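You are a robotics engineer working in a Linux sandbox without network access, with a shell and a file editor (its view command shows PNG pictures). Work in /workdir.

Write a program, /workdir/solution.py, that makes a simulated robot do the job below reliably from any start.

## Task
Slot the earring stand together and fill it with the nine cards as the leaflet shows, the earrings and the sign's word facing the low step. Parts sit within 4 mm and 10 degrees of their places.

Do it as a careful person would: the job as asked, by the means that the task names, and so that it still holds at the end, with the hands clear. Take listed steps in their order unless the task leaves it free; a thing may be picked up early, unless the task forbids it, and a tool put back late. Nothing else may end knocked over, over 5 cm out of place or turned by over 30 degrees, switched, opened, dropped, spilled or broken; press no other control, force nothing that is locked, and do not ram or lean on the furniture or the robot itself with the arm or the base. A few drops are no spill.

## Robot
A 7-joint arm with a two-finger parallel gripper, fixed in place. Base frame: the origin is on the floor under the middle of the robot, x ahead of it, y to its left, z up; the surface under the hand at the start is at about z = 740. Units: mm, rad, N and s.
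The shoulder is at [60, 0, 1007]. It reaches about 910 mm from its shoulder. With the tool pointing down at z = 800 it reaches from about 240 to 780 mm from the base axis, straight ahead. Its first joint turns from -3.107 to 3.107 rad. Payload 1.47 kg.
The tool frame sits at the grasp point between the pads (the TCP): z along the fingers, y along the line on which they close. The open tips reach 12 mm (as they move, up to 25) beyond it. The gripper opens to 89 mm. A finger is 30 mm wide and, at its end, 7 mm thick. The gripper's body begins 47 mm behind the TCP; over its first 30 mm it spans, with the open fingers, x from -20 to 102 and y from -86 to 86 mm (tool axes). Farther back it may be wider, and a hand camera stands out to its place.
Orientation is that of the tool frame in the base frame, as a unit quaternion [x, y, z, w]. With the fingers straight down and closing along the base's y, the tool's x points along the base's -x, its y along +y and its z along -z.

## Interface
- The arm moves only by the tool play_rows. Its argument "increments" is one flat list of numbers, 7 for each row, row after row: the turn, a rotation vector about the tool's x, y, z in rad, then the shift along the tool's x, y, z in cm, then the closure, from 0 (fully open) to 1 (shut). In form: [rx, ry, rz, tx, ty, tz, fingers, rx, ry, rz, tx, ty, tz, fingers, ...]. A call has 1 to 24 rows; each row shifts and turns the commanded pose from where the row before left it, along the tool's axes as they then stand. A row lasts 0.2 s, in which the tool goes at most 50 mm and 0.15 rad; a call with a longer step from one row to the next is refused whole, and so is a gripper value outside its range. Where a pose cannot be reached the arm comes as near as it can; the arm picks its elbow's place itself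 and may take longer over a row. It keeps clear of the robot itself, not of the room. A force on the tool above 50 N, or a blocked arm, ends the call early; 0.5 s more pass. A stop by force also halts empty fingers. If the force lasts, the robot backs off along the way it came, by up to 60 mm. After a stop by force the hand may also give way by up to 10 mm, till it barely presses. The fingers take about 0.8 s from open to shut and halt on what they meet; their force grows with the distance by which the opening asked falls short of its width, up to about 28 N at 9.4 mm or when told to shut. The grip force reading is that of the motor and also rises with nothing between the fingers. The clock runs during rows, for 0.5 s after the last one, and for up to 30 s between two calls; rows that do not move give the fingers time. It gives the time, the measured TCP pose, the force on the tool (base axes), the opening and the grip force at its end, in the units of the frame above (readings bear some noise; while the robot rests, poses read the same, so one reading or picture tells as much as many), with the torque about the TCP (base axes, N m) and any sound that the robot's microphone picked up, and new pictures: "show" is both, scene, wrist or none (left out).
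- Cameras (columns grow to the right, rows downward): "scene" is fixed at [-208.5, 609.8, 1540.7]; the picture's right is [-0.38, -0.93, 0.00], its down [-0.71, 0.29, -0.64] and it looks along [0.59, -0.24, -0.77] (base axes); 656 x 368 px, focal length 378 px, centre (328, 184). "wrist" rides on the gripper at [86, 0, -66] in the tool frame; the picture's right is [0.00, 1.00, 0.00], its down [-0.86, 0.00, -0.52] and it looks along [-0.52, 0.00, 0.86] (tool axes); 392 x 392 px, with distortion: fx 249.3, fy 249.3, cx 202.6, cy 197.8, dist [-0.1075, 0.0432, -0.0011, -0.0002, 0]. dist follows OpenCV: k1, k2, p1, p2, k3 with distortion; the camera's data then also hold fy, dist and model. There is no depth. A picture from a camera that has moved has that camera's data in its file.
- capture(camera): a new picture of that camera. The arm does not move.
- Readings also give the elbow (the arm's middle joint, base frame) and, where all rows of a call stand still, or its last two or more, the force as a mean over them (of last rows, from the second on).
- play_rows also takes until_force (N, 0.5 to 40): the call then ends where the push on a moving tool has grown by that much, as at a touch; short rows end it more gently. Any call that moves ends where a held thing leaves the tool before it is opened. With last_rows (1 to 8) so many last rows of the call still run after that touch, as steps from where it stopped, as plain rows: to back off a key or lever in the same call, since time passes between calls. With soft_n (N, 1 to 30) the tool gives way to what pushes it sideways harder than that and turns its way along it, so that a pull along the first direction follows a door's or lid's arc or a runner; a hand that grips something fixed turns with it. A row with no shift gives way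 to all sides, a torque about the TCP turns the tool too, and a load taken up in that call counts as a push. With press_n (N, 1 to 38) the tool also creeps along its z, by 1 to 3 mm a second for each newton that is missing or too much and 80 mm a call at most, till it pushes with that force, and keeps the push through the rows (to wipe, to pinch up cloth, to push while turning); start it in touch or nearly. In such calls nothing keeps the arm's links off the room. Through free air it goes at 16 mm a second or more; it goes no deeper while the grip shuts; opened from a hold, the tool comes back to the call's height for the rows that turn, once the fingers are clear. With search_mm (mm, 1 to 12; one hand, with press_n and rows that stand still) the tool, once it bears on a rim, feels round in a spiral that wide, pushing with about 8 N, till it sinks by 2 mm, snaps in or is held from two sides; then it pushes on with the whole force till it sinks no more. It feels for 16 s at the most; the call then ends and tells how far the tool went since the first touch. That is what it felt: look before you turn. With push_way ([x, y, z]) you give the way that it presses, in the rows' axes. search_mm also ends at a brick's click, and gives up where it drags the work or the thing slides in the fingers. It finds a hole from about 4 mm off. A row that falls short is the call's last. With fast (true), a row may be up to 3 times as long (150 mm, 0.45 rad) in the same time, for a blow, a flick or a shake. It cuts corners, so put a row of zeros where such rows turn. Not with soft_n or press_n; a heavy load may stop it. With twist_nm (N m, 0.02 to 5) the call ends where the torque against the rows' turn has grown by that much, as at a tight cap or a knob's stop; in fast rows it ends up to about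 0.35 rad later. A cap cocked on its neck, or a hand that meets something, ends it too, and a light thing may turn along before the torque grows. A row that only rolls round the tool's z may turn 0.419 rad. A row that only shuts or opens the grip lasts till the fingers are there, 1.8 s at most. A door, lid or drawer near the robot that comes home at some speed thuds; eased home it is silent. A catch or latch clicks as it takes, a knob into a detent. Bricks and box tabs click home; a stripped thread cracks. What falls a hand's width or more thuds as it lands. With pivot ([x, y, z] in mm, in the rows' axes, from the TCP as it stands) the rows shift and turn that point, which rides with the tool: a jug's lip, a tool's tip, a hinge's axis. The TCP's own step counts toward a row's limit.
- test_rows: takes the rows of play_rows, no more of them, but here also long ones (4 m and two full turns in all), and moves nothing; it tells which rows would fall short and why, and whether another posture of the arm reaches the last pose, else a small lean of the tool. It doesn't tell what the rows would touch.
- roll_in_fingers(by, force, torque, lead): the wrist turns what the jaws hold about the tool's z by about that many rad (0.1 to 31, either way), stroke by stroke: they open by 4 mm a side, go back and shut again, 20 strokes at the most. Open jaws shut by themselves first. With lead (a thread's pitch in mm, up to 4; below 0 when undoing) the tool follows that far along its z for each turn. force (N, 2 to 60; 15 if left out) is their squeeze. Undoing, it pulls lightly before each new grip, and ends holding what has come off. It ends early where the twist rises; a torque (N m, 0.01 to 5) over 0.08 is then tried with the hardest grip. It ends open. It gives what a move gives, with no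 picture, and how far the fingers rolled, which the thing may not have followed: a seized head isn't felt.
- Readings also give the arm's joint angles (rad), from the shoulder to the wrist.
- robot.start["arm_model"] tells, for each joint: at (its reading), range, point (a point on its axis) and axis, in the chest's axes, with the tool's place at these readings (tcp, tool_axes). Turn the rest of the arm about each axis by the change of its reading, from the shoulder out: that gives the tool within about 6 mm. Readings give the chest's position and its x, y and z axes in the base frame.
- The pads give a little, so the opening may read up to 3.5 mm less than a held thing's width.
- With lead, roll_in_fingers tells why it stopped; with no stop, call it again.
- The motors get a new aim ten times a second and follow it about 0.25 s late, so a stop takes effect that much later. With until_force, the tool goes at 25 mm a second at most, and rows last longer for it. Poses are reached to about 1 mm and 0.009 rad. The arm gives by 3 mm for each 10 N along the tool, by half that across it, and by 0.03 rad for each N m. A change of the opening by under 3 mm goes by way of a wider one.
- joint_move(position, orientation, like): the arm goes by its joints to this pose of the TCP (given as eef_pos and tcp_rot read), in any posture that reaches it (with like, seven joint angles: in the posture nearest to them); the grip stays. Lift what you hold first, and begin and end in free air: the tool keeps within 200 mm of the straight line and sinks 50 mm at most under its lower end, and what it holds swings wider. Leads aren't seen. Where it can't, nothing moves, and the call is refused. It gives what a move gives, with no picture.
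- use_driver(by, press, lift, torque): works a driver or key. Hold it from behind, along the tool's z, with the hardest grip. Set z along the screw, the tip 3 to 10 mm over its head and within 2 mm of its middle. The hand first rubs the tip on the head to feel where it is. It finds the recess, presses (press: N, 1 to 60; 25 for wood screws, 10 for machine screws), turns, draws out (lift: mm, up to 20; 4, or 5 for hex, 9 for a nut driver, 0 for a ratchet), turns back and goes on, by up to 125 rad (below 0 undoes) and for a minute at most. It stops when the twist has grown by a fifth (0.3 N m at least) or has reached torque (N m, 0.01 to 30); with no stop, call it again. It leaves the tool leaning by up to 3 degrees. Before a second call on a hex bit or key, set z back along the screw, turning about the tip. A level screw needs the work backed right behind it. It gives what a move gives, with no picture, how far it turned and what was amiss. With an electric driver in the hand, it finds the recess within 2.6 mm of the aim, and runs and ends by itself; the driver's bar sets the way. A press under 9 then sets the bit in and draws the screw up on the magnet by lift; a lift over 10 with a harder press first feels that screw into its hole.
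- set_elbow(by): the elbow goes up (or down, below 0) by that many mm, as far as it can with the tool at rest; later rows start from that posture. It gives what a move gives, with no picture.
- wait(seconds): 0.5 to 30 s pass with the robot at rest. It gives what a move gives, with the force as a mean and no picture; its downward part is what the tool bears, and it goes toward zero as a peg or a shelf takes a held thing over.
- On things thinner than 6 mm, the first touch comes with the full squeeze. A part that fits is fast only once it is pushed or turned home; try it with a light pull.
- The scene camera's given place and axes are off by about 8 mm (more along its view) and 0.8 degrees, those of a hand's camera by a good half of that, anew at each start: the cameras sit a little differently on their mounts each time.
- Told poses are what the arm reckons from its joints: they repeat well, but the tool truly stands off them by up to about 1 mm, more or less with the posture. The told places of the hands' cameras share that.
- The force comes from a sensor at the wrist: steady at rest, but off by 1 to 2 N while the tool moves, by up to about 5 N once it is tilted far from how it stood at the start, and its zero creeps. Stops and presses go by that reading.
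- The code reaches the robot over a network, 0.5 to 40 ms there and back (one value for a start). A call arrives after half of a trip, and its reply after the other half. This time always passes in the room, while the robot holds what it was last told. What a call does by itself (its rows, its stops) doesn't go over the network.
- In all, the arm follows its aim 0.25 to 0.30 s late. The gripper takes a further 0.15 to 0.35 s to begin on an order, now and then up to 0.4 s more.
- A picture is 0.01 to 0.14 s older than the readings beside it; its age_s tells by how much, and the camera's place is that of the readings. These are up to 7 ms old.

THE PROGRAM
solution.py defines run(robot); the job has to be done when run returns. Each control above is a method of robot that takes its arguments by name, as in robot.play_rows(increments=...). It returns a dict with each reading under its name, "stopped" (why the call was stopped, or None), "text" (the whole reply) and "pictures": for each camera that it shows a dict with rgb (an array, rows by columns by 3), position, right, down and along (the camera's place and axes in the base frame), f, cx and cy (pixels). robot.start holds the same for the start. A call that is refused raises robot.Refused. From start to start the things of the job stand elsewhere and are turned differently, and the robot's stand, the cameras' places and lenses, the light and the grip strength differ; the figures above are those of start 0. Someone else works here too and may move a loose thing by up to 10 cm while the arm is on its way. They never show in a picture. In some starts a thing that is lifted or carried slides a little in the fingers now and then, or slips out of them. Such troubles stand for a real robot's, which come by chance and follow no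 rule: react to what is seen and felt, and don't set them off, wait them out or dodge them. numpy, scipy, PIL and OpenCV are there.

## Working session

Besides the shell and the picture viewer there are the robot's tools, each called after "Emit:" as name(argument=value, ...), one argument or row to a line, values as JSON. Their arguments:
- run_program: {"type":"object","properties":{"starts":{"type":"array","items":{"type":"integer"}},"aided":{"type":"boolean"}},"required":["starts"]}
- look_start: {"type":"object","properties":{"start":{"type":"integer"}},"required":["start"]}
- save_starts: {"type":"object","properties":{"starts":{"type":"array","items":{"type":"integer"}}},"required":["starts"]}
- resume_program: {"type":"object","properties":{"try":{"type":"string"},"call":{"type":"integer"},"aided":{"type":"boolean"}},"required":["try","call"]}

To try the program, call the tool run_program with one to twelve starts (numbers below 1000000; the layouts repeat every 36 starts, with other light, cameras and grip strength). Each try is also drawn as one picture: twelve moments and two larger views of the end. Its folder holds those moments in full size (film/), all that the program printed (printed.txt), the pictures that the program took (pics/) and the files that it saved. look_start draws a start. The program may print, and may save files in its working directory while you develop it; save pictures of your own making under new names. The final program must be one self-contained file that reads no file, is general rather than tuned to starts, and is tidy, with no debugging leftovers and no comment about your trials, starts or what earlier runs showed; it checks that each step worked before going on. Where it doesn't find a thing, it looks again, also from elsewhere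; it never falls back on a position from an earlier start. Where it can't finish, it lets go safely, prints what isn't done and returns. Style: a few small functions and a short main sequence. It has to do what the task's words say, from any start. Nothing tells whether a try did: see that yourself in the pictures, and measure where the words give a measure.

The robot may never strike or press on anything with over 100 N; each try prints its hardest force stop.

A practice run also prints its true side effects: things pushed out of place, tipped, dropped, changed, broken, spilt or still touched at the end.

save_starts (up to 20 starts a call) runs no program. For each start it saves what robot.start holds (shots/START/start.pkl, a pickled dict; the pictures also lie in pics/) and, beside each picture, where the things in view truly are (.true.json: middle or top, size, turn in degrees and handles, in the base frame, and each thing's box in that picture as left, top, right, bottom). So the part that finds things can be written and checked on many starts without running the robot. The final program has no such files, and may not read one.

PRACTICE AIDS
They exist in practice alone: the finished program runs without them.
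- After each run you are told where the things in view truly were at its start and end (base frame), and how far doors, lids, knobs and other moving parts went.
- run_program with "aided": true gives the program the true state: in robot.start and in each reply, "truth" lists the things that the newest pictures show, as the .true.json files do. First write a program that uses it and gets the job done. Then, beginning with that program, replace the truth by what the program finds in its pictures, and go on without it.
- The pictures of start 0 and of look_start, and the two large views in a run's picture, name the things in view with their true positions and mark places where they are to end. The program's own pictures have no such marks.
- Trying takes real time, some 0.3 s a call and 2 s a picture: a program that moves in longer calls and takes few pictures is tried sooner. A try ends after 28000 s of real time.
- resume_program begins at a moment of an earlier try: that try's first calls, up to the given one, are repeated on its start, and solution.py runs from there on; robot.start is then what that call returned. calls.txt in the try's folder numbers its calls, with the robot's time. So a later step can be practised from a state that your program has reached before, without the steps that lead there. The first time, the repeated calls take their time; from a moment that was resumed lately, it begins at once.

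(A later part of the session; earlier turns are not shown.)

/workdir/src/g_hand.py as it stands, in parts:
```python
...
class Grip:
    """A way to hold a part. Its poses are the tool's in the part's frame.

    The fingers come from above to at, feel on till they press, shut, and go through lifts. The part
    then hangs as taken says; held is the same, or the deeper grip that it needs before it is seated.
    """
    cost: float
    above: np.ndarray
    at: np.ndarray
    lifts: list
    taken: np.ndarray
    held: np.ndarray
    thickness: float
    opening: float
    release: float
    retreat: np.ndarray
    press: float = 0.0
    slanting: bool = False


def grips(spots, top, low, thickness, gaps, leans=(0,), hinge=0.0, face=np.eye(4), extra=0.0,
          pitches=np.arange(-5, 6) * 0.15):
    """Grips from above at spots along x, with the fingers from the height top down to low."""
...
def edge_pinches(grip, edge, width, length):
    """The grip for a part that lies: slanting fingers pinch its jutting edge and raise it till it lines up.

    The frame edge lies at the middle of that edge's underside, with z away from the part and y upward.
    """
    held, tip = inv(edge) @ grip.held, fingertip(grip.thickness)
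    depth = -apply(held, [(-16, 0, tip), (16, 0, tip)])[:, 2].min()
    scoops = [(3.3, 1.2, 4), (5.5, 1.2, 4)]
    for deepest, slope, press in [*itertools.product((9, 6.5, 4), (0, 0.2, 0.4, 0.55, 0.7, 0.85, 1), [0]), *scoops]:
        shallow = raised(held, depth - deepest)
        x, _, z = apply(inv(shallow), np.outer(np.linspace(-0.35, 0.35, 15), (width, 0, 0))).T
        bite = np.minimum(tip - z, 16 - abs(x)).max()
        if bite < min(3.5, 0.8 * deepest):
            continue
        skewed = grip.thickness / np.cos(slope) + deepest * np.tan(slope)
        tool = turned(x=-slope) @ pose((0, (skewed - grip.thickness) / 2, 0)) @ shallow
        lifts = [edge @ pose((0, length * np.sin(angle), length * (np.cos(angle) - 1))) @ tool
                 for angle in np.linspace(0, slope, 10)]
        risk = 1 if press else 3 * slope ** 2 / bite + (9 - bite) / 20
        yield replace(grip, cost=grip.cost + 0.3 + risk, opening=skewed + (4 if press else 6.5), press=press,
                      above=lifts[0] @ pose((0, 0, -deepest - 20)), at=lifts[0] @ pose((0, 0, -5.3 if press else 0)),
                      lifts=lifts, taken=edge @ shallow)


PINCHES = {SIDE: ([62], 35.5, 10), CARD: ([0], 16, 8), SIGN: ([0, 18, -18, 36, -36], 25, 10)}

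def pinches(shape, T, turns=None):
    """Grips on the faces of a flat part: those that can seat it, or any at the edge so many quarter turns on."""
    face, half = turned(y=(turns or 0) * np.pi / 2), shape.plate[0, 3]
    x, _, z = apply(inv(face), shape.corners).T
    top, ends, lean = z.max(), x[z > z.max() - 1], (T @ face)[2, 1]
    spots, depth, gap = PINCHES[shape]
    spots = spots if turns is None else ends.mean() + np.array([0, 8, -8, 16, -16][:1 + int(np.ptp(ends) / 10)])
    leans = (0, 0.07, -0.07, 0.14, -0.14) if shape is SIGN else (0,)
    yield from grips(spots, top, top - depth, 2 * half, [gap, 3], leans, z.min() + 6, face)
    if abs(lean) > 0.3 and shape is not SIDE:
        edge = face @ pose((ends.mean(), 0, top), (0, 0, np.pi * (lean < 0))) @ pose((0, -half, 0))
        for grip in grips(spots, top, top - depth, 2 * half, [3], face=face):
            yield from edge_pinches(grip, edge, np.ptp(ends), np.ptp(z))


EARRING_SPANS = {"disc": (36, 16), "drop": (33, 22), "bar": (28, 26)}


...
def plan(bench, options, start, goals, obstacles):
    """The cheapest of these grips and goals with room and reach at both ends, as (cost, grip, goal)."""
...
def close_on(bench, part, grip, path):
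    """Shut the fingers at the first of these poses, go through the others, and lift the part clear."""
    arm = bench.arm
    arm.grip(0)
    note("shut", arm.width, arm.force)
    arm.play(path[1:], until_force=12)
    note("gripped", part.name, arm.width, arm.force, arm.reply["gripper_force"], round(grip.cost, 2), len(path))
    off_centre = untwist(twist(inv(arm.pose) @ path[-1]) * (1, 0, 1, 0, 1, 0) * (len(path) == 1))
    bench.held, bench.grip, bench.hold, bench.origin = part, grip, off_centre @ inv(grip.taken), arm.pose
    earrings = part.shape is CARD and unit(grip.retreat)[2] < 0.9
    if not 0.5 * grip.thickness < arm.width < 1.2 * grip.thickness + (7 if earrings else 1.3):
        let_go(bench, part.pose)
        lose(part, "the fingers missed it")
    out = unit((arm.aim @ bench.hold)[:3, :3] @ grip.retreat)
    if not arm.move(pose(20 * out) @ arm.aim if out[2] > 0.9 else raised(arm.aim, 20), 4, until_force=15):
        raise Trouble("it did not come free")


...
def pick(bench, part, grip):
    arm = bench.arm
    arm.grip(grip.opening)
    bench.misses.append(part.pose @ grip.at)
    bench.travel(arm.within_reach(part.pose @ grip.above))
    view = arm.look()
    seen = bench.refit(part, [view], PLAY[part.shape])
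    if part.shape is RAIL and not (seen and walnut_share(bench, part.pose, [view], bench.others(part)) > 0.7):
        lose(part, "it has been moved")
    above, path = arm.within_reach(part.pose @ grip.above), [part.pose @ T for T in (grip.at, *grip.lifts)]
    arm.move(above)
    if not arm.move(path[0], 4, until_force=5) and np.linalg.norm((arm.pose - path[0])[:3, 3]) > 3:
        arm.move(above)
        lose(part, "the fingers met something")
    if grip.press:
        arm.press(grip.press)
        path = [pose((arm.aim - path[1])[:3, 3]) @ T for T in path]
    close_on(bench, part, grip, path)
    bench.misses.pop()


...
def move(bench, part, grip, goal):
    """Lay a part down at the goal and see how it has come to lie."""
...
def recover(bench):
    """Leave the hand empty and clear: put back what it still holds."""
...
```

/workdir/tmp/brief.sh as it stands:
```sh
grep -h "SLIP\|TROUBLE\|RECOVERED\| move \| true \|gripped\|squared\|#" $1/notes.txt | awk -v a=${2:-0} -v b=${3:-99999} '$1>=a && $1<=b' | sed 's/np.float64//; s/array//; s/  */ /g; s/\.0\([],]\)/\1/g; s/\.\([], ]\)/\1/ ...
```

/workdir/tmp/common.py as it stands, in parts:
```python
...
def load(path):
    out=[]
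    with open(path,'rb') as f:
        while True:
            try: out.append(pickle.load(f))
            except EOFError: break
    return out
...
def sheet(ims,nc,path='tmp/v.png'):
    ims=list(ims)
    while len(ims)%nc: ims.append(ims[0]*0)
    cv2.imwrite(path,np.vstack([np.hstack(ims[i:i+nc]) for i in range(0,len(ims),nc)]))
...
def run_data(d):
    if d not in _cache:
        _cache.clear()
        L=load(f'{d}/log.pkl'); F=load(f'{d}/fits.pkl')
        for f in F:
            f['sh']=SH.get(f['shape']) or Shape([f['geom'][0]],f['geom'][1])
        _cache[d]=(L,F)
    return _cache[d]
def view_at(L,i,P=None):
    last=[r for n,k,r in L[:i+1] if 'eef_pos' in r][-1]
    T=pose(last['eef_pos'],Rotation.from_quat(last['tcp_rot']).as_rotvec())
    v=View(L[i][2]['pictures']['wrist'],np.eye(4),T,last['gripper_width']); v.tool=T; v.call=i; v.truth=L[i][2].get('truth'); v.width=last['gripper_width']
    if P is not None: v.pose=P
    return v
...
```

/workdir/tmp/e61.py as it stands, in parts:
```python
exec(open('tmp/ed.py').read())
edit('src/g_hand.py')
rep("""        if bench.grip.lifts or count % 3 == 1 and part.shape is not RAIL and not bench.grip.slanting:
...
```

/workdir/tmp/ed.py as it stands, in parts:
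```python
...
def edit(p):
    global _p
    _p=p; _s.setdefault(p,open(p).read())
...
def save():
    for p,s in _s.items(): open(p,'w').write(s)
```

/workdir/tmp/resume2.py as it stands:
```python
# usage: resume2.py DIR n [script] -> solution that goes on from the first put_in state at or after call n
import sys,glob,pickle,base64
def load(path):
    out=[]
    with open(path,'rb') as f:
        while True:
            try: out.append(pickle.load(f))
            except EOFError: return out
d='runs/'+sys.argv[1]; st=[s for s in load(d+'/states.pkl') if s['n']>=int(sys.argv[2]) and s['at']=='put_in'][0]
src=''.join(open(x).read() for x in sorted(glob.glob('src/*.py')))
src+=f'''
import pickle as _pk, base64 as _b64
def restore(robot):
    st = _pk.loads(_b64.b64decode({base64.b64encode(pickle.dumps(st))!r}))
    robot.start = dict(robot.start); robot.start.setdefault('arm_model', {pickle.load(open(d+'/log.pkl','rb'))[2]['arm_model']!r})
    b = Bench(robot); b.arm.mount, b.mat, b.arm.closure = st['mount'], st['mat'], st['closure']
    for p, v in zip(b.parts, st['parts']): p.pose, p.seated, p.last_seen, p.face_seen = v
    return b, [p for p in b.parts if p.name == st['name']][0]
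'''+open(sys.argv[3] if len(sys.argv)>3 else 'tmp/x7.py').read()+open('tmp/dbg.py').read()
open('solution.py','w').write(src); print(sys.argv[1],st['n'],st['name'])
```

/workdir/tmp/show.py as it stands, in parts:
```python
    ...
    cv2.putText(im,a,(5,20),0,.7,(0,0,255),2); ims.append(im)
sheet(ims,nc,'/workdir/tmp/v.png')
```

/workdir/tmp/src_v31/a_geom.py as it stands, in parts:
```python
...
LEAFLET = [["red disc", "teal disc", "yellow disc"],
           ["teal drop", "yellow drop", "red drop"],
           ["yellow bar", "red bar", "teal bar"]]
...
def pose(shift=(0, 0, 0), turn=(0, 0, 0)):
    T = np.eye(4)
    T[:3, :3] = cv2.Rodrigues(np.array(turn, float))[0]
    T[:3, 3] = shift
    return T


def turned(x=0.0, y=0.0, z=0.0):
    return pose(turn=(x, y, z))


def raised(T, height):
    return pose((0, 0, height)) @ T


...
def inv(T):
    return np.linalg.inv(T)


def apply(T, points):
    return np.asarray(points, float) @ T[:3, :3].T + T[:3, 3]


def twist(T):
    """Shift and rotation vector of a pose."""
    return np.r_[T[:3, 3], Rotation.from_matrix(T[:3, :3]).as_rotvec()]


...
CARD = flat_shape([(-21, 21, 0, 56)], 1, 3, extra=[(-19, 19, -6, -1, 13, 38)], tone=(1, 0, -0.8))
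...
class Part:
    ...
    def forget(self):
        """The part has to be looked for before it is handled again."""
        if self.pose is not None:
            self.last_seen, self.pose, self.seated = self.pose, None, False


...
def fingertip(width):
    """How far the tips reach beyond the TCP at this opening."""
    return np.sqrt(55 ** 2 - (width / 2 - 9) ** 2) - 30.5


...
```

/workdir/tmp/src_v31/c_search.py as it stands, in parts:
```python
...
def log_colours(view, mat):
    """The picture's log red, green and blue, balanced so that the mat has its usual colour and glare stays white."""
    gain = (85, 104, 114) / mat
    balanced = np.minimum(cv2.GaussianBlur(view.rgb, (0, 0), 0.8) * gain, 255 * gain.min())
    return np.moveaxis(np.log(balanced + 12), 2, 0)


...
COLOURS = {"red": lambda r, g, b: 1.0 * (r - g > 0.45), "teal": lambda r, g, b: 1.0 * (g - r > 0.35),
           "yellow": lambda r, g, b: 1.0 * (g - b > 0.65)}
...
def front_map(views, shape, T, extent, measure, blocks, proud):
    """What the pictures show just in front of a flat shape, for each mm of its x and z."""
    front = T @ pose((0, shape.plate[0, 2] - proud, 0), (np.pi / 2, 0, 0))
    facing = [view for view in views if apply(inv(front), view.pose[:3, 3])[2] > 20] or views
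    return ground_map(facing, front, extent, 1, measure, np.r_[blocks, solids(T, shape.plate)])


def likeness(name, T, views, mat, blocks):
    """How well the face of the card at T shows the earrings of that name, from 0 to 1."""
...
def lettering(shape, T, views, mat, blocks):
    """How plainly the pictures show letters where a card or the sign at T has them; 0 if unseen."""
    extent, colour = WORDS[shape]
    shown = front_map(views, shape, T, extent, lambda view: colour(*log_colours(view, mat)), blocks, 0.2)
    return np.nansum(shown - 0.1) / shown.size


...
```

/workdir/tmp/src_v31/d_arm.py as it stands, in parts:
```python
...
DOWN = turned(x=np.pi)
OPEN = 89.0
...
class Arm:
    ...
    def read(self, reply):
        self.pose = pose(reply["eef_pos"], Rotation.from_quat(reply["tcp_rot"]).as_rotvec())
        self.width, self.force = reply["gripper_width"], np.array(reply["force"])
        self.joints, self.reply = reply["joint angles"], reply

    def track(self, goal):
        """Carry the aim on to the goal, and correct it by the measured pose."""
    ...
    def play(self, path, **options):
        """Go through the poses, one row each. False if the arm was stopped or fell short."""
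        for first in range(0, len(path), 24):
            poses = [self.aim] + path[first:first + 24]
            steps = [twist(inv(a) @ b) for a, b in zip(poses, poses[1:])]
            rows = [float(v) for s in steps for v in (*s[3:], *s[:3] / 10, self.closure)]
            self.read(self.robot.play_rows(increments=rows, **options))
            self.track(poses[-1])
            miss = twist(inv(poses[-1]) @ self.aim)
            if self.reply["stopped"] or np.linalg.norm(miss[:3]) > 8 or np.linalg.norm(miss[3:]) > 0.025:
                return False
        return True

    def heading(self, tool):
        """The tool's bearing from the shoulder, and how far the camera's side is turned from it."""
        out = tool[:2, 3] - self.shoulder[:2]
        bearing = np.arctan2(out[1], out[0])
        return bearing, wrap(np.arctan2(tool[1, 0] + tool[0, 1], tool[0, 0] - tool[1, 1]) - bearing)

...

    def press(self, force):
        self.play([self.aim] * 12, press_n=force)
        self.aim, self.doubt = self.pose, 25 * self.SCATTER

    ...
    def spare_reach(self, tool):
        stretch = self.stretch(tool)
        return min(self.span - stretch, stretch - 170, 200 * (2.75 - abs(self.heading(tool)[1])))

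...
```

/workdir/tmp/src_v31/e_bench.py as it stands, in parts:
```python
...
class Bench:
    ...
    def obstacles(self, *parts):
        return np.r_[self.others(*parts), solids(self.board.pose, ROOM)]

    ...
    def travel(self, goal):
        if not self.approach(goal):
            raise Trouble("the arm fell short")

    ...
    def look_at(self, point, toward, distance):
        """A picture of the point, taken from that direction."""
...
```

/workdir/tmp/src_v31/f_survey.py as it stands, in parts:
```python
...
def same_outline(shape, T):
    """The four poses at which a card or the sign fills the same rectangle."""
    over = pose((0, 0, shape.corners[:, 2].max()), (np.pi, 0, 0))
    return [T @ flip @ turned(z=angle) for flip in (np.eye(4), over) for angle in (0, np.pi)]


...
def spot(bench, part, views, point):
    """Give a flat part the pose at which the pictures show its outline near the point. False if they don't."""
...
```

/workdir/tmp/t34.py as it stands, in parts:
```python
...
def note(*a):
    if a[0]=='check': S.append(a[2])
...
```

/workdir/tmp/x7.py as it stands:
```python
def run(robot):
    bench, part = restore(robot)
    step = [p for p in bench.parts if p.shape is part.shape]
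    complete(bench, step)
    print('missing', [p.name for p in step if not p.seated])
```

```bash
cd /workdir && cat > tmp/t61.py <<'E'
exec(open('/workdir/tmp/common.py').read())
import re,collections
rows=collections.defaultdict(list)
for d in sorted(glob.glob('/workdir/runs/03[5-9]_*')+glob.glob('/workdir/runs/0[4-9]*_*')):
    try: ls=open(d+'/notes.txt').read().split('\n')
    except: continue
    L=None
    for i,l in enumerate(ls):
        m=re.match(r'(\d+) gripped (.*?) (\d+\.\d) \[.*\] \S+ (\S+) 11$',l)
        if m:
            if L is None: L=load(d+'/log.pkl')
            n=int([x for x in ls[i-3:i] if ' shut ' in x][-1].split()[0])
            r=L[n-1][2]; z=Rotation.from_quat(r['tcp_rot']).as_matrix()[:,2]
            scoop='press_n' in L[n-1][1]
            kind='card' if m[2].split()[-1] in('disc','drop','bar') else m[2].split()[-1]
            rows[(kind,scoop,round(np.arcsin(-z[2])*20)/20,round(r['gripper_width']))].append(('+' if float(m[3])>1 else '-')+d[-3:])
for k in sorted(rows): print(k,' '.join(rows[k]))
E
OMP_NUM_THREADS=1 python tmp/t61.py | sed 's/np.float64//'
```

```text
('card', False, 0.8, 15) +t99
('card', False, 0.85, 13) +168 +168 +168
('card', False, 0.85, 14) +142 +143 +143 +143 +143 +163 +173 +174 +174
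('card', False, 0.85, 15) +t72 +174
('card', False, 0.85, 16) +t99
('card', False, 0.85, 18) +t72 +t99
('card', False, 0.85, 19) +176
('card', False, 0.95, 10) +143
('card', False, 1.0, 20) +176 -176 +177 -177 -177
('card', False, 1.0, 21) +143 +176
('card', False, 1.0, 24) +142
('card', False, 1.2, 13) +175
('card', False, 1.45, 16) +143
('card', False, 1.5, 16) +143
('card', True, 0.9, 18) -142
('card', True, 1.0, 18) +t99 +173 +173
('card', True, 1.1, 24) +107
('card', True, 1.15, 17) -172
('card', True, 1.15, 18) +142 -168 -172 -172 -172
('card', True, 1.2, 18) +t72 +163 +168 -172 -174 -174 -174 -174 -174 +174
('card', True, 1.25, 24) +176
('card', True, 1.3, 18) +t99
('card', True, 1.3, 23) -143
('card', True, 1.3, 24) -143 +168 +177
('card', True, 1.4, 18) -142
('card', True, 1.4, 24) +143
('side', False, 0.7, 22) -153
('side', False, 0.85, 25) +150 -153 -156 -156
('side', False, 0.85, 26) -153 -153 -155 -156 -156 -156 -156
('side', False, 0.95, 31) -152 -152 -155 -155 -155 -155
('side', False, 0.95, 32) -152 -152 -152 -152 -152 -155 -155
('side', False, 1.0, 31) -150 -152 -152 -153 -155 -155 -155
('side', False, 1.0, 32) -152 -152 -153 -155 -155
('sign', False, 0.85, 17) -173 -173 -173 -173
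('sign', False, 0.85, 18) +t72
('sign', False, 0.85, 19) +107
('sign', False, 1.0, 26) +t73
```

```bash
cd /workdir && cat > tmp/x20.py <<'E'

def rows_to(arm, path, widths, **options):
    poses = [arm.aim] + path
    steps = [twist(inv(a) @ b) for a, b in zip(poses, poses[1:])]
    rows = [float(v) for s, w in zip(steps, widths) for v in (*s[3:], *s[:3] / 10, 1 - w / OPEN)]
    arm.closure = 1 - widths[-1] / OPEN
    arm.read(arm.robot.play_rows(increments=rows, **options)); arm.track(poses[-1])

def trial(bench, part, name, slope, opening, push, mode, press=4):
    arm = bench.arm
    if part.pose[2, 1] < 0.9: note('T', name, 'not face down'); return None
    want = bench.board.pose[:3, :3] @ (0, -1, 0)
    T = max([part.pose, same_outline(CARD, part.pose)[3]], key=lambda P: P[:3, 2] @ want)
    edge = T @ pose((0, -1, 56))
    edge = pose(edge[:3, 3], (0, 0, np.arctan2(edge[1, 0], edge[0, 0]))) @ turned(x=np.pi / 2)
    edge[2, 3] = bench.board.pose[2, 3] + 4.5
    bite = (5 - 7 * np.cos(slope)) / np.sin(slope)
    def tool(w, gap=0.0, side=0):
        return turned(x=-slope) @ pose((0, w / 2 - gap, -bite), (0, 0, side)) @ DOWN @ pose((0, 0, -fingertip(w)))
    side = max((0, np.pi), key=lambda s: arm.spare_reach(edge @ tool(2, 0, s)) - 10 * abs(arm.heading(edge @ tool(2, 0, s))[1]))
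    at = edge @ tool(opening, 2.0, side)
    arm.grip(opening)
    bench.travel(at @ pose((0, 0, -25)))
    arm.move(at @ pose((0, 0, -5)), 4, until_force=5)
    arm.press(press)
    dz = (arm.aim - at)[2, 3]
    if push:
        arm.move(pose(-push * edge[:3, 2] + (0, 0, 0.6)) @ arm.aim, 2)
    f0 = arm.force
    start = arm.aim
    def arc(angles):
        return [pose(edge[:3, :3] @ (0, 56 * np.sin(a), 56 * (np.cos(a) - 1))) @ start for a in angles]
    skewed = 2 / np.cos(slope) + bite * np.tan(slope)
    w1 = None
    if mode == 'old':
        arm.grip(0); w1 = arm.width
        arm.play(arc(np.linspace(0, slope * 0.9, 9)), until_force=12)
    elif mode == 'same':
        rows_to(arm, arc(np.r_[0.005, 0.02, np.linspace(0.1, slope * 0.95, 8)]), [0] * 10)
    elif mode == 'light':
        arm.grip(skewed - 3); w1 = arm.width
        rows_to(arm, arc(np.r_[0.03, 0.1, np.linspace(0.22, slope * 0.95, 8)]), [0] * 10)
    elif mode == 'raise':
        rows_to(arm, [pose(-10 * a * edge[:3, 2]) @ P for a, P in zip(np.linspace(.05, .4, 8), arc(np.linspace(.05, .4, 8)))], [opening] * 8)
        start = pose(-4 * edge[:3, 2]) @ start
        arm.grip(0); w1 = arm.width
        arm.play(arc(np.linspace(0.4, slope * 0.95, 7)), until_force=12)
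    ok = arm.width > 1
    if ok:
        arm.move(raised(arm.aim, 15), 5); ok = arm.width > 1
    note('T', name, 'OK' if ok else 'miss', 'dz', round(dz, 1), 'f', f0, 'w1', w1, arm.width)
    if ok:
        goal = bench.board.pose @ pose((250, -75, 0)) @ turned(x=0.8)
        hold = pose((0, 0, 56 - 2), (0, 0, side)) @ DOWN @ pose((0, 0, -fingertip(2)))
        bench.travel(raised(goal @ hold, 15)); arm.move(raised(goal @ hold, -2), 3, until_force=2.5)
        arm.grip(10); arm.move(arm.aim @ pose((0, 0, -30)), 8)
        part.last_seen = bench.board.pose @ pose((250, -75, 6)) @ turned(x=np.pi / 2)
    else:
        arm.move(raised(arm.aim, 30), 10); part.last_seen = part.pose
    return ok

def locate(bench, part):
    point = apply(part.last_seen, CARD.middle); part.pose = None
    bench.arm.grip(OPEN)
    views = [bench.look_at(point, bench.board.pose[:3, :3] @ t, 170) for t in ((-0.4, -0.3, 1), (0.4, -0.4, 1))]
    return spot(bench, part, views, point)

def run(robot):
    bench, part = restore(robot)
    goal = bench.board.pose @ pose((250, -75, 0)) @ turned(x=0.75)
    _, grip, goal = plan(bench, list(pinches(CARD, part.pose)), part.pose, [goal], bench.obstacles(part))
    move(bench, part, grip, goal)
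    for rep in range(REPS):
        for v in VARIANTS:
            if trial(bench, part, str(v), *v) is None or not locate(bench, part): return
E
cat > tmp/x20v.py <<'E'
REPS = 3
VARIANTS = [(1.2, 18, 0, 'old'), (1.2, 14.5, 4, 'old'), (1.2, 14.5, 4, 'same'), (1.2, 14.5, 4, 'light'), (1.2, 14.5, 4, 'raise'), (1.08, 10, 4, 'old'), (1.08, 10, 4, 'raise'), (1.32, 24, 4, 'light')]
E
cat tmp/x20.py tmp/x20v.py > tmp/x20a.py; python tmp/resume2.py 045_start176 120 tmp/x20a.py; grep -h "gripped" runs/045_start176/notes.txt | head -8 | cut -c1-40
```

```text
045_start176 125 teal disc
29 gripped left side 6.1 [0.  0.3 0. ] 2
45 gripped right side 6.1 [-0.4  0.5  0.
61 gripped low rail 23.9 [-0.2  0.   0.9
75 gripped middle rail 23.9 [0.  0.3 0.1
97 gripped top rail 23.9 [-0.1  0.   0.4
115 gripped yellow disc 1.9 [0.1 0.5 0.2
130 gripped teal disc 1.9 [0.3 0.7 0.2] 
147 gripped red disc 1.9 [0.3 0.7 0.1] 2
```

Emit:
resume_program(
  try="045_start176",
  call=125,
)

```text
start 176: the program ran to its end; ended at 1693 s after 432 calls; force stops 0; side effects: none; picture: runs/046_start176/film.png
truly, at the start (base frame, mm): stepped side middle [469.0, 405.0, 847.0], turned -45.0 degrees; stepped side middle [532.0, 342.0, 847.0], turned -45.0 degrees; slotted rail middle [284.0, 248.0, 758.0], turned 126.0 degrees; red disc earring card middle [42.0, 615.0, 786.0], turned -45.0 degrees; teal disc earring card middle [125.0, 610.0, 786.0], turned -45.0 degrees; yellow disc earring card middle [-41.0, 620.0, 786.0], turned -45.0 degrees; slotted rail middle [320.0, 315.0, 761.0], turned 135.0 degrees; teal drop earring card middle [37.0, 697.0, 786.0], turned -45.0 degrees; yellow drop earring card middle [47.0, 532.0, 786.0], turned -45.0 degrees; red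 drop earring card middle [86.0, 571.0, 786.0], turned -45.0 degrees; slotted rail middle [426.0, 299.0, 761.0], turned -45.0 degrees; yellow bar earring card middle [3.0, 576.0, 786.0], turned -45.0 degrees; red bar earring card middle [-2.0, 658.0, 786.0], turned -45.0 degrees; teal bar earring card middle [81.0, 653.0, 786.0], turned -45.0 degrees; earrings sign middle [166.0, 725.0, 773.0], turned -45.0 degrees; earring stand base middle [290.0, 509.0, 761.0], turned -45.0 degrees
truly, at the end (base frame, mm): stepped side middle [231.0, 570.0, 851.0], turned -45.0 degrees; stepped side middle [351.0, 450.0, 851.0], turned -45.0 degrees; slotted rail middle [316.0, 535.0, 863.0], turned 135.0 degrees; red disc earring card middle [42.0, 614.0, 785.0], turned -45.0 degrees; teal disc earring card middle [448.0, 310.0, 755.0], turned -48.0 degrees; yellow disc earring card middle [288.0, 429.0, 823.0], turned -45.0 degrees; slotted rail middle [253.0, 472.0, 795.0], turned 135.0 degrees; teal drop earring card middle [36.0, 696.0, 785.0], turned -45.0 degrees; yellow drop earring card middle [46.0, 531.0, 785.0], turned -45.0 degrees; red drop earring card middle [85.0, 570.0, 785.0], turned -45.0 degrees; slotted rail middle [285.0, 503.0, 829.0], turned -45.0 degrees; yellow bar earring card middle [2.0, 575.0, 785.0], turned -45.0 degrees; red bar earring card middle [-3.0, 658.0, 785.0], turned -45.0 degrees; teal bar earring card middle [80.0, 653.0, 785.0], turned -45.0 degrees; earrings sign middle [166.0, 725.0, 773.0], turned -45.0 degrees; earring stand base middle [290.0, 510.0, 761.0], turned -45.0 degrees
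```

```bash
cd /workdir; d=$(ls -dt runs/* | head -1); echo $d; grep " T \|TROUBLE\|spot" $d/notes.txt | sed 's/  */ /g' | cut -c1-120
```

```text
runs/046_start176
25 spot teal disc 0.66 [ 252. -130. 6. -3. 126. 128.]
31 T (1.2, 18, 0, 'old') miss dz 0.2 f [-3.5 -0.5 7.4] w1 0.0 0.0
41 spot teal disc 0.66 [251. -61. 7. 94. 1. 1.]
48 T (1.2, 14.5, 4, 'old') miss dz 0.1 f [-8.4 -5.6 15.5] w1 0.0 0.0
56 spot teal disc 0.68 [251. -50. 8. 92. 1. 1.]
63 T (1.2, 14.5, 4, 'same') OK dz -0.0 f [-0.8 -0.4 2.4] w1 None 1.9
78 spot teal disc 0.73 [250. -74. 7. 91. 0. -0.]
85 T (1.2, 14.5, 4, 'light') miss dz 0.2 f [-8.4 -3.5 15.7] w1 10.6 0.0
95 spot teal disc 0.66 [ 250. -115. 4. 6. 122. 129.]
103 T (1.2, 14.5, 4, 'raise') miss dz 0.2 f [-7. -3.5 10.8] w1 0.0 0.0
111 spot teal disc 0.7 [ 249. -110. 3. -86. 4. -4.]
118 T (1.08, 10, 4, 'old') miss dz 0.4 f [-1.3 -0.2 2.9] w1 5.3 0.0
128 spot teal disc 0.74 [ 253. -31. 7. -2. 129. -123.]
136 T (1.08, 10, 4, 'raise') miss dz 0.4 f [0. 0.7 0.4] w1 0.0 0.0
144 spot teal disc 0.73 [252. -27. 8. 92. 2. 2.]
153 T (1.32, 24, 4, 'light') miss dz 0.1 f [-0.5 -0.1 2.6] w1 18.6 0.0
161 spot teal disc 0.7 [254. -74. 3. -86. -2. 2.]
167 T (1.2, 18, 0, 'old') miss dz 0.2 f [-1. -1.1 4.8] w1 6.5 0.0
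175 spot teal disc 0.71 [251. 14. 7. 92. 1. 1.]
182 T (1.2, 14.5, 4, 'old') miss dz 0.1 f [-2.6 -1.8 4.2] w1 7.2 0.0
190 spot teal disc 0.72 [250. 15. 8. 92. 1. 2.]
198 T (1.2, 14.5, 4, 'same') miss dz 0.1 f [0.1 0.6 0.4] w1 None 0.0
206 spot teal disc 0.73 [250. 19. 8. 92. 1. 2.]
213 T (1.2, 14.5, 4, 'light') miss dz 0.5 f [-1.5 -1.2 3.4] w1 9.5 0.0
221 spot teal disc 0.7 [249. 28. 8. 93. 2. 3.]
229 T (1.2, 14.5, 4, 'raise') miss dz 0.2 f [-2.2 -1.9 4.1] w1 0.0 0.0
237 spot teal disc 0.71 [248. 33. 8. 92. 3. 3.]
246 T (1.08, 10, 4, 'old') miss dz 0.1 f [-6.4 -4.6 9.8] w1 0.0 0.0
255 spot teal disc 0.7 [251. -8. 4. -87. -3. 3.]
263 T (1.08, 10, 4, 'raise') miss dz 0.2 f [-1. 0.4 1. ] w1 0.0 0.0
272 spot teal disc 0.7 [ 250. -4. 6. 5. -123. -128.]
281 T (1.32, 24, 4, 'light') miss dz 0.2 f [-2.3 -0.8 3.4] w1 18.2 0.0
290 spot teal disc 0.73 [245. 68. 8. 92. 3. 3.]
297 T (1.2, 18, 0, 'old') OK dz 0.1 f [-1.4 -1. 3.9] w1 6.8 1.9
310 spot teal disc 0.69 [ 249. -122. 4. -86. 1. -1.]
317 T (1.2, 14.5, 4, 'old') miss dz -0.0 f [-8.7 -4.8 13.8] w1 0.0 0.0
327 spot teal disc 0.69 [ 253. -48. 7. -1. -132. 122.]
334 T (1.2, 14.5, 4, 'same') OK dz -0.0 f [-5.3 -2.3 6.6] w1 None 1.9
347 spot teal disc 0.72 [ 248. -125. 5. 2. 124. 129.]
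354 T (1.2, 14.5, 4, 'light') miss dz 0.1 f [-9.2 -4.1 16.3] w1 9.1 0.0
366 spot teal disc 0.68 [252. -61. 7. 92. -1. -2.]
374 T (1.2, 14.5, 4, 'raise') miss dz -0.0 f [-7.2 -2.5 10.8] w1 0.0 0.0
382 spot teal disc 0.73 [ 250. -112. 3. -86. 1. -1.]
389 T (1.08, 10, 4, 'old') miss dz 0.2 f [-0.4 0.1 0.3] w1 5.3 0.0
399 spot teal disc 0.71 [254. -27. 7. 92. -2. -3.]
407 T (1.08, 10, 4, 'raise') miss dz 0.1 f [-3.9 -1.8 5.2] w1 0.0 0.0
415 spot teal disc 0.71 [ 254. -21. 7. -3. -130. 121.]
424 T (1.32, 24, 4, 'light') miss dz 0.1 f [-3.5 -1.7 5.1] w1 18.2 0.0
432 spot teal disc 0.69 [252. -57. 5. 4. 122. 129.]
```

```bash
cd /workdir && cat > tmp/e62.py <<'E'
exec(open('tmp/ed.py').read())
edit('src/d_arm.py')
rep("""    def press(self, force):
        self.play([self.aim] * 12, press_n=force)
""","""    def press(self, force, widths):
        \"\"\"Bear on what is under the fingers, and keep doing so while they close through these widths.\"\"\"
        self.play([self.aim] * 12, press_n=force)
        for width in widths:
            self.closure = 1 - width / OPEN
            self.play([self.aim] * 4, press_n=force)
""")
edit('src/g_hand.py')
rep("""    press: float = 0.0
""","""    press: float = 0.0
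    stages: tuple = ()
""")
rep("""    The fingers come from above to at, feel on till they press, shut, and go through lifts. The part
    then hangs as taken says; held is the same, or the deeper grip that it needs before it is seated.
""","""    The fingers come from above to at, feel on till they press, shut (by stages) and go through lifts.
    The part then hangs as taken says; held is the same, or the deeper grip that it needs to be seated.
""")
rep("""PINCHES = {""",'''def seesaw(grip, edge, length):
    """The grip for a card that rests on its earrings: one fingertip tips it, and its edge rises along the other."""
    opening, taken = length - 3.5, raised(inv(edge) @ grip.held, 3)
    upright = turned(x=-np.pi / 2) @ pose(-taken[:3, 3]) @ taken
    at = edge @ pose((0, fingertip(opening) - 1, 2.5 - opening / 2)) @ upright
    return replace(grip, cost=grip.cost + 1, opening=opening, press=2.5, stages=tuple(np.arange(length - 8, 4, -3.5)),
                   above=at @ pose((0, 0, -25)), at=at, lifts=[at @ pose((0, 0, -40))], taken=edge @ taken)


PINCHES = {''')
rep("""            yield from edge_pinches(grip, edge, np.ptp(ends), np.ptp(z))
""","""            yield from edge_pinches(grip, edge, np.ptp(ends), np.ptp(z))
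        if shape is CARD and lean > 0.99 and turns in (None, 0, 2):
            for grip in grips(spots[:1], top, top - depth, 2 * half, [3], face=face, pitches=[0]):
                yield seesaw(grip, edge, np.ptp(z))
""")
rep("arm.press(grip.press)","arm.press(grip.press, grip.stages)")
save()
E
python tmp/e62.py; cat > tmp/x21.py <<'E'

def locate(bench, part, point):
    part.forget()
    bench.arm.grip(OPEN)
    views = [bench.look_at(point, bench.board.pose[:3, :3] @ t, 170) for t in ((-0.4, -0.3, 1), (0.4, -0.4, 1))]
    return spot(bench, part, views, point)
inspect = locate

def run(robot):
    bench, part = restore(robot)
    for part, x in ((part, 290), (bench.cards[7], 200)):
        goal = bench.board.pose @ pose((x, -75, 0)) @ turned(x=0.75)
        _, grip, g = plan(bench, list(pinches(CARD, part.pose)), part.pose, [goal], bench.obstacles(part))
        move(bench, part, grip, g)
        for rep in range(3):
            want = bench.board.pose[:3, :3] @ (0, 1 if rep else -1, 0)
            part.pose = max([P for P in same_outline(CARD, part.pose) if P[2, 1] > 0], key=lambda P: P[:3, 2] @ want)
            c, grip, g = plan(bench, [o for o in pinches(CARD, part.pose, 0) if o.stages], part.pose, [goal], bench.obstacles(part))
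            try:
                move(bench, part, grip, g)
            except Trouble:
                recover(bench)
                locate(bench, part, apply(part.last_seen, CARD.middle))
E
python tmp/resume2.py 045_start176 120 tmp/x21.py
```

```text
045_start176 125 teal disc
```

Emit:
resume_program(
  try="045_start176",
  call=125,
)

```text
start 176: the program ran to its end; ended at 866 s after 231 calls; force stops 0; side effects: none; picture: runs/047_start176/film.png
truly, at the start (base frame, mm): stepped side middle [469.0, 405.0, 847.0], turned -45.0 degrees; stepped side middle [532.0, 342.0, 847.0], turned -45.0 degrees; slotted rail middle [284.0, 248.0, 758.0], turned 126.0 degrees; red disc earring card middle [42.0, 615.0, 786.0], turned -45.0 degrees; teal disc earring card middle [125.0, 610.0, 786.0], turned -45.0 degrees; yellow disc earring card middle [-41.0, 620.0, 786.0], turned -45.0 degrees; slotted rail middle [320.0, 315.0, 761.0], turned 135.0 degrees; teal drop earring card middle [37.0, 697.0, 786.0], turned -45.0 degrees; yellow drop earring card middle [47.0, 532.0, 786.0], turned -45.0 degrees; red drop earring card middle [86.0, 571.0, 786.0], turned -45.0 degrees; slotted rail middle [426.0, 299.0, 761.0], turned -45.0 degrees; yellow bar earring card middle [3.0, 576.0, 786.0], turned -45.0 degrees; red bar earring card middle [-2.0, 658.0, 786.0], turned -45.0 degrees; teal bar earring card middle [81.0, 653.0, 786.0], turned -45.0 degrees; earrings sign middle [166.0, 725.0, 773.0], turned -45.0 degrees; earring stand base middle [290.0, 509.0, 761.0], turned -45.0 degrees
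truly, at the end (base frame, mm): stepped side middle [230.0, 569.0, 851.0], turned -45.0 degrees; stepped side middle [351.0, 449.0, 851.0], turned -45.0 degrees; slotted rail middle [315.0, 534.0, 863.0], turned 135.0 degrees; red disc earring card middle [41.0, 614.0, 785.0], turned -45.0 degrees; teal disc earring card middle [435.0, 251.0, 755.0], turned -44.0 degrees; yellow disc earring card middle [287.0, 429.0, 823.0], turned -45.0 degrees; slotted rail middle [253.0, 472.0, 795.0], turned 135.0 degrees; teal drop earring card middle [36.0, 696.0, 785.0], turned -45.0 degrees; yellow drop earring card middle [46.0, 531.0, 785.0], turned -45.0 degrees; red drop earring card middle [85.0, 570.0, 785.0], turned -45.0 degrees; slotted rail middle [285.0, 503.0, 829.0], turned -45.0 degrees; yellow bar earring card middle [2.0, 575.0, 785.0], turned -45.0 degrees; red bar earring card middle [362.0, 297.0, 756.0], turned -46.0 degrees; teal bar earring card middle [80.0, 653.0, 785.0], turned -45.0 degrees; earrings sign middle [166.0, 725.0, 773.0], turned -45.0 degrees; earring stand base middle [290.0, 509.0, 761.0], turned -45.0 degrees
```

```bash
cd /workdir; d=$(ls -dt runs/* | head -1); echo $d; grep "gripped\|TROUBLE\|spot\|#" $d/notes.txt | grep -v "push on the" | sed 's/  */ /g' | cut -c1-120 | head -40; cat > tmp/t62.py <<'E'
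exec(open('/workdir/tmp/common.py').read())
L=load(sys.argv[1]+'/log.pkl'); s=''
for i,(n,kw,o) in enumerate(L):
    if 'press_n' in kw: s+='%d/%d/%d '%(o['gripper_width'],o['eef_pos'][2]-752-fingertip(o['gripper_width']),round(o['force'][2]))
    elif s: print(i,s); s=''
E
python tmp/t62.py $d
```

```text
runs/047_start176
5 gripped teal disc 1.9 [-0.5 -0.2 0. ] 23.8 0.04 1
21 spot teal disc 0.69 [ 292. -129. 4. -86. -2. 0.]
29 # play_rows 374.0 ['stopped in row 4: the held thing left the tool; the commanded pose is now the measured one']
30 # play_rows 375.8 ['stopped in row 4: the held thing left the tool; the commanded pose is now the measured one']
31 # play_rows 377.7 ['stopped in row 4: the held thing left the tool; the commanded pose is now the measured one']
40 # play_rows 393.4 ['stopped in row 2: the held thing left the tool; the commanded pose is now the measured one']
43 gripped teal disc 0.0 [-0.1 0.3 0.1] 22.1 1.04 2
45 TROUBLE the fingers missed it
52 spot teal disc 0.65 [ 287. -110. 4. -86. -1. 1.]
63 # play_rows 455.5 ['stopped in row 4: the held thing left the tool; the commanded pose is now the measured one']
64 # play_rows 457.4 ['stopped in row 4: the held thing left the tool; the commanded pose is now the measured one']
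74 # play_rows 475.6 ['stopped in row 1: the held thing left the tool; the commanded pose is now the measured one']
74 gripped teal disc 0.0 [0. 0.5 0.6] 18.0 1.04 2
76 TROUBLE the fingers missed it
83 spot teal disc 0.68 [ 287. -113. 6. 2. -125. -128.]
104 gripped teal disc 55.5 [-0.1 0.4 2.9] 27.5 1.04 2
106 TROUBLE the fingers missed it
114 spot teal disc 0.68 [ 287. -109. 6. 1. -125. -128.]
121 gripped red bar 1.9 [0. 0.7 0.6] 23.9 0.04 1
138 spot red bar 0.68 [ 201. -133. 3. -85. -1. 0.]
160 gripped red bar 55.9 [0. 0.4 2.9] 27.2 1.04 2
162 TROUBLE the fingers missed it
169 spot red bar 0.72 [ 199. -137. 4. -86. 1. -2.]
178 # play_rows 739.8 ['stopped in row 4: the held thing left the tool; the commanded pose is now the measured one']
190 # play_rows 760.0 ['stopped in row 1: the held thing left the tool; the commanded pose is now the measured one']
190 gripped red bar 0.0 [-0.1 0.6 0.4] 23.1 1.04 2
192 TROUBLE the fingers missed it
200 spot red bar 0.72 [ 198. -137. 4. -86. 2. -2.]
210 # play_rows 821.6 ['stopped in row 4: the held thing left the tool; the commanded pose is now the measured one']
213 # play_rows 827.3 ['stopped in row 4: the held thing left the tool; the commanded pose is now the measured one']
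221 # play_rows 842.5 ['stopped in row 5: the held thing left the tool; the commanded pose is now the measured one']
222 gripped red bar 0.0 [0.2 0.5 0.5] 15.7 1.04 2
224 TROUBLE the fingers missed it
231 spot red bar 0.76 [202. -72. 8. 92. -1. -1.]
42 53/1/2 47/3/0 44/4/0 33/7/3 37/6/3 32/7/0 30/7/3 27/7/3 23/7/3 18/7/3 15/7/3 12/7/3 8/6/0 6/6/2 
73 53/4/3 48/4/2 45/4/3 41/5/3 37/7/1 33/9/1 30/7/3 27/7/1 23/7/3 19/7/4 16/7/3 13/7/3 8/7/3 4/7/3 
103 52/4/3 55/5/0 55/5/3 55/5/3 55/5/3 55/5/3 55/5/3 55/5/1 55/5/1 55/5/1 55/5/3 55/5/3 55/5/3 55/5/3 
159 52/4/3 55/3/0 55/3/3 55/3/3 55/3/1 55/3/3 55/3/1 55/3/0 55/3/1 55/3/1 55/3/1 55/3/1 55/3/3 55/3/3 
189 52/4/1 48/4/1 44/5/3 41/7/6 38/7/1 30/9/9 30/10/0 27/8/5 23/8/3 19/8/3 16/8/1 12/8/3 9/8/3 6/8/3 
221 52/4/2 48/5/2 45/5/2 42/7/1 38/7/3 33/8/3 30/8/2 25/8/3 23/8/1 20/8/3 15/8/2 12/8/2 8/8/3 6/8/3 
```

```bash
cd /workdir && cp tmp/src_v31/*.py src/ && cat > tmp/e63.py <<'E'
exec(open('tmp/ed.py').read())
edit('src/d_arm.py')
rep("""            self.read(self.robot.play_rows(increments=rows, **options))
""","""            try:
                self.read(self.robot.play_rows(increments=rows, **options))
            except self.robot.Refused:
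                return False
""")
edit('src/g_hand.py')
rep("""    arm.grip(0)
    note("shut", arm.width, arm.force)
    arm.play(path[1:], until_force=12)
""","""    note("shut", arm.width, arm.force)
    if grip.lifts:  # A slanting pinch creeps off the edge unless the lift follows at once.
        arm.closure = 1.0
        arm.play([raised(path[1], 0.3), raised(path[1], 0.8), *path[2:]], until_force=15)
    else:
        arm.grip(0)
""")
rep("itertools.product((9, 6.5, 4), (0, 0.2, 0.4, 0.55, 0.7, 0.85, 1), [0]), *scoops]:","itertools.product((9, 6.5, 5.3, 4), slopes, [0]), *scoops]:")
rep("    scoops = [(3.3, 1.2, 4), (5.5, 1.2, 4)]","    slopes, scoops = (0, 0.2, 0.4, 0.55, 0.7, 0.85, 1), [(3.3, 1.2, 4), (5.5, 1.2, 4)]")
rep("risk = 1 if press else 3 * slope ** 2 / bite + (9 - bite) / 20","risk = 1 if press else 3 * slope ** 2 / bite + (9 - bite) / 20 + 0.4 * (slope > 0.9)")
save()
E
python tmp/e63.py; cat tmp/common.py | head -40 | cut -c1-220; cat > tmp/t63.py <<'E'
# face maps of fallen cards as read_card sees them
exec(open('/workdir/tmp/common.py').read())
import pickle
cases=[]
for d in sorted(glob.glob('/workdir/runs/04[045]_*')):
    ls=[l for l in open(d+'/notes.txt') if ' matches ' in l]
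    if not ls: continue
    L,F=run_data(d)
    for l in ls:
        n=int(l.split()[0]); fs=[f for f in F if f['n']==n and f['who']=='spot' and f['shape']=='CARD'][:5]
        f=max(fs,key=lambda f:f['score']); views=[view_at(L,c,P) for c,P in f['views']]
        mat=f['mat']; best=None
        for P in same_outline(CARD,f['T']):
            m=np.dstack([front_map(views,CARD,P,(-21,22,0,57),lambda v:log_colours(v,mat)[k],f['blocks'],3.5) for k in range(3)])
            t=max(likeness(nm,P,views,mat,f['blocks']) for r in LEAFLET for nm in r)*(1+3*lettering(CARD,P,views,mat,f['blocks']))
            if best is None or t>best[0]: best=(t,m)
        if best[0]>0.1: cases.append((d[-3:]+':'+str(n),' '.join(l.split()[2:4]),best[1]))
pickle.dump(cases,open('/workdir/tmp/faces.pkl','wb'))
ims=[]
for k,nm,m in cases:
    if 'yellow' not in nm: continue
    im=np.clip(np.exp(np.nan_to_num(m))-12,0,255)[::-1,:,::-1].astype('u1')
    mask=(COLOURS['yellow'](*np.moveaxis(m,2,0))[::-1]*255).astype('u1')
    im=cv2.resize(np.vstack([im,np.dstack([mask]*3)]),None,fx=3,fy=3,interpolation=0); cv2.putText(im,k,(2,12),0,.45,(0,0,255)); ims.append(im)
sheet(ims,8,'/workdir/tmp/v.png'); print(len(cases))
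E
OMP_NUM_THREADS=1 python tmp/t63.py; grep -h "cards" runs/04[045]*/notes.txt | cut -d']' -f2 | awk '{gsub(/\[/,""); printf "%s %s %s | ", $1,$5,$9}'
```

```text
import pickle,time,json,glob,sys,os
exec(''.join(open(f).read() for f in sorted(glob.glob('/workdir/src/[a-y]_*.py'))))
np.set_printoptions(suppress=True,linewidth=200)
def true_board(s):
    t=json.load(open(f'/workdir/shots/{s%36}/pics/000_scene.true.json'))['things']
    sg=[x for x in t if 'sign' in x['name']][0]
    R=turned(z=np.radians(sg['yaw']))
    return pose(np.array(sg['centre'])-apply(R,[-240,65,21]))@R

def load(path):
    out=[]
    with open(path,'rb') as f:
        while True:
            try: out.append(pickle.load(f))
            except EOFError: break
    return out
def views_of(L,mount=np.eye(4)):
    out=[]
    for i,(n,k,r) in enumerate(L):
        if 'eef_pos' in r: last=r
        if r.get('pictures') and 'wrist' in r['pictures']:
            T=pose(last['eef_pos'],Rotation.from_quat(last['tcp_rot']).as_rotvec())
            v=View(r['pictures']['wrist'],mount,T,last['gripper_width']); v.tool=T; v.call=i; v.truth=r.get('truth'); v.width=last['gripper_width']; out.append(v)
    return out
def draw(v,items,sc=1.7,blocks=None,flip=True):
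    im=cv2.resize(v.rgb[...,::-1].astype('u1'),None,fx=sc,fy=sc,interpolation=cv2.INTER_CUBIC)
    for it in items:
        shape,T=it[:2]; col=it[2] if len(it)>2 else (0,0,255)
        bl=np.concatenate([np.zeros((0,5,3))]+[solids(o[1],o[0].boxes) for o in items if o is not it]) if blocks is None else blocks
        for u in Trace(v,shape,T,bl,2).uv: cv2.circle(im,tuple(np.rint(((u+.5)*sc-.5)*16).astype(int)),12,col,-1,cv2.LINE_AA,4)
    return np.ascontiguousarray(im[::-1,::-1]) if flip else im
def sheet(ims,nc,path='tmp/v.png'):
    ims=list(ims)
    while len(ims)%nc: ims.append(ims[0]*0)
    cv2.imwrite(path,np.vstack([np.hstack(ims[i:i+nc]) for i in range(0,len(ims),nc)]))
SH={'BASE':BASE,'SIDE':SIDE,'RAIL':RAIL,'SIGN':SIGN,'CARD':CARD,'BOARD':BOARD}
_cache={}
def run_data(d):
    if d not in _cache:
        _cache.clear()
55
0.87 0.76 0.58 | 0.82 0.78 0.6 | 0.86 0.76 0.58 | 0.83 0.73 0.56 | 0.85 0.77 0.6 | 0.84 0.76 0.59 | 0.87 0.79 0.58 | 0.86 0.77 0.58 | 0.86 0.76 0.6 | 0.84 0.76 0.58 | 0.83 0.78 0.58 | 0.85 0.79 0.59 | 0.85 0.76 0.59 | 0.8 0.75 0.58 | 0.85 0.78 0.57 | 0.86 0.77 0.58 | 0.88 0.76 0.6 | 0.85 0.76 0.58 | 0.86 0.82 0.63 | 0.87 0.77 0.6 | 0.87 0.77 0.58 | 0.85 0.76 0.58 | 0.87 0.77 0.6 | 0.85 0.75 0.58 | 0.84 0.74 0.6 | 0.85 0.75 0.61 | 0.85 0.8 0.59 | 0.85 0.79 0.58 | 
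```

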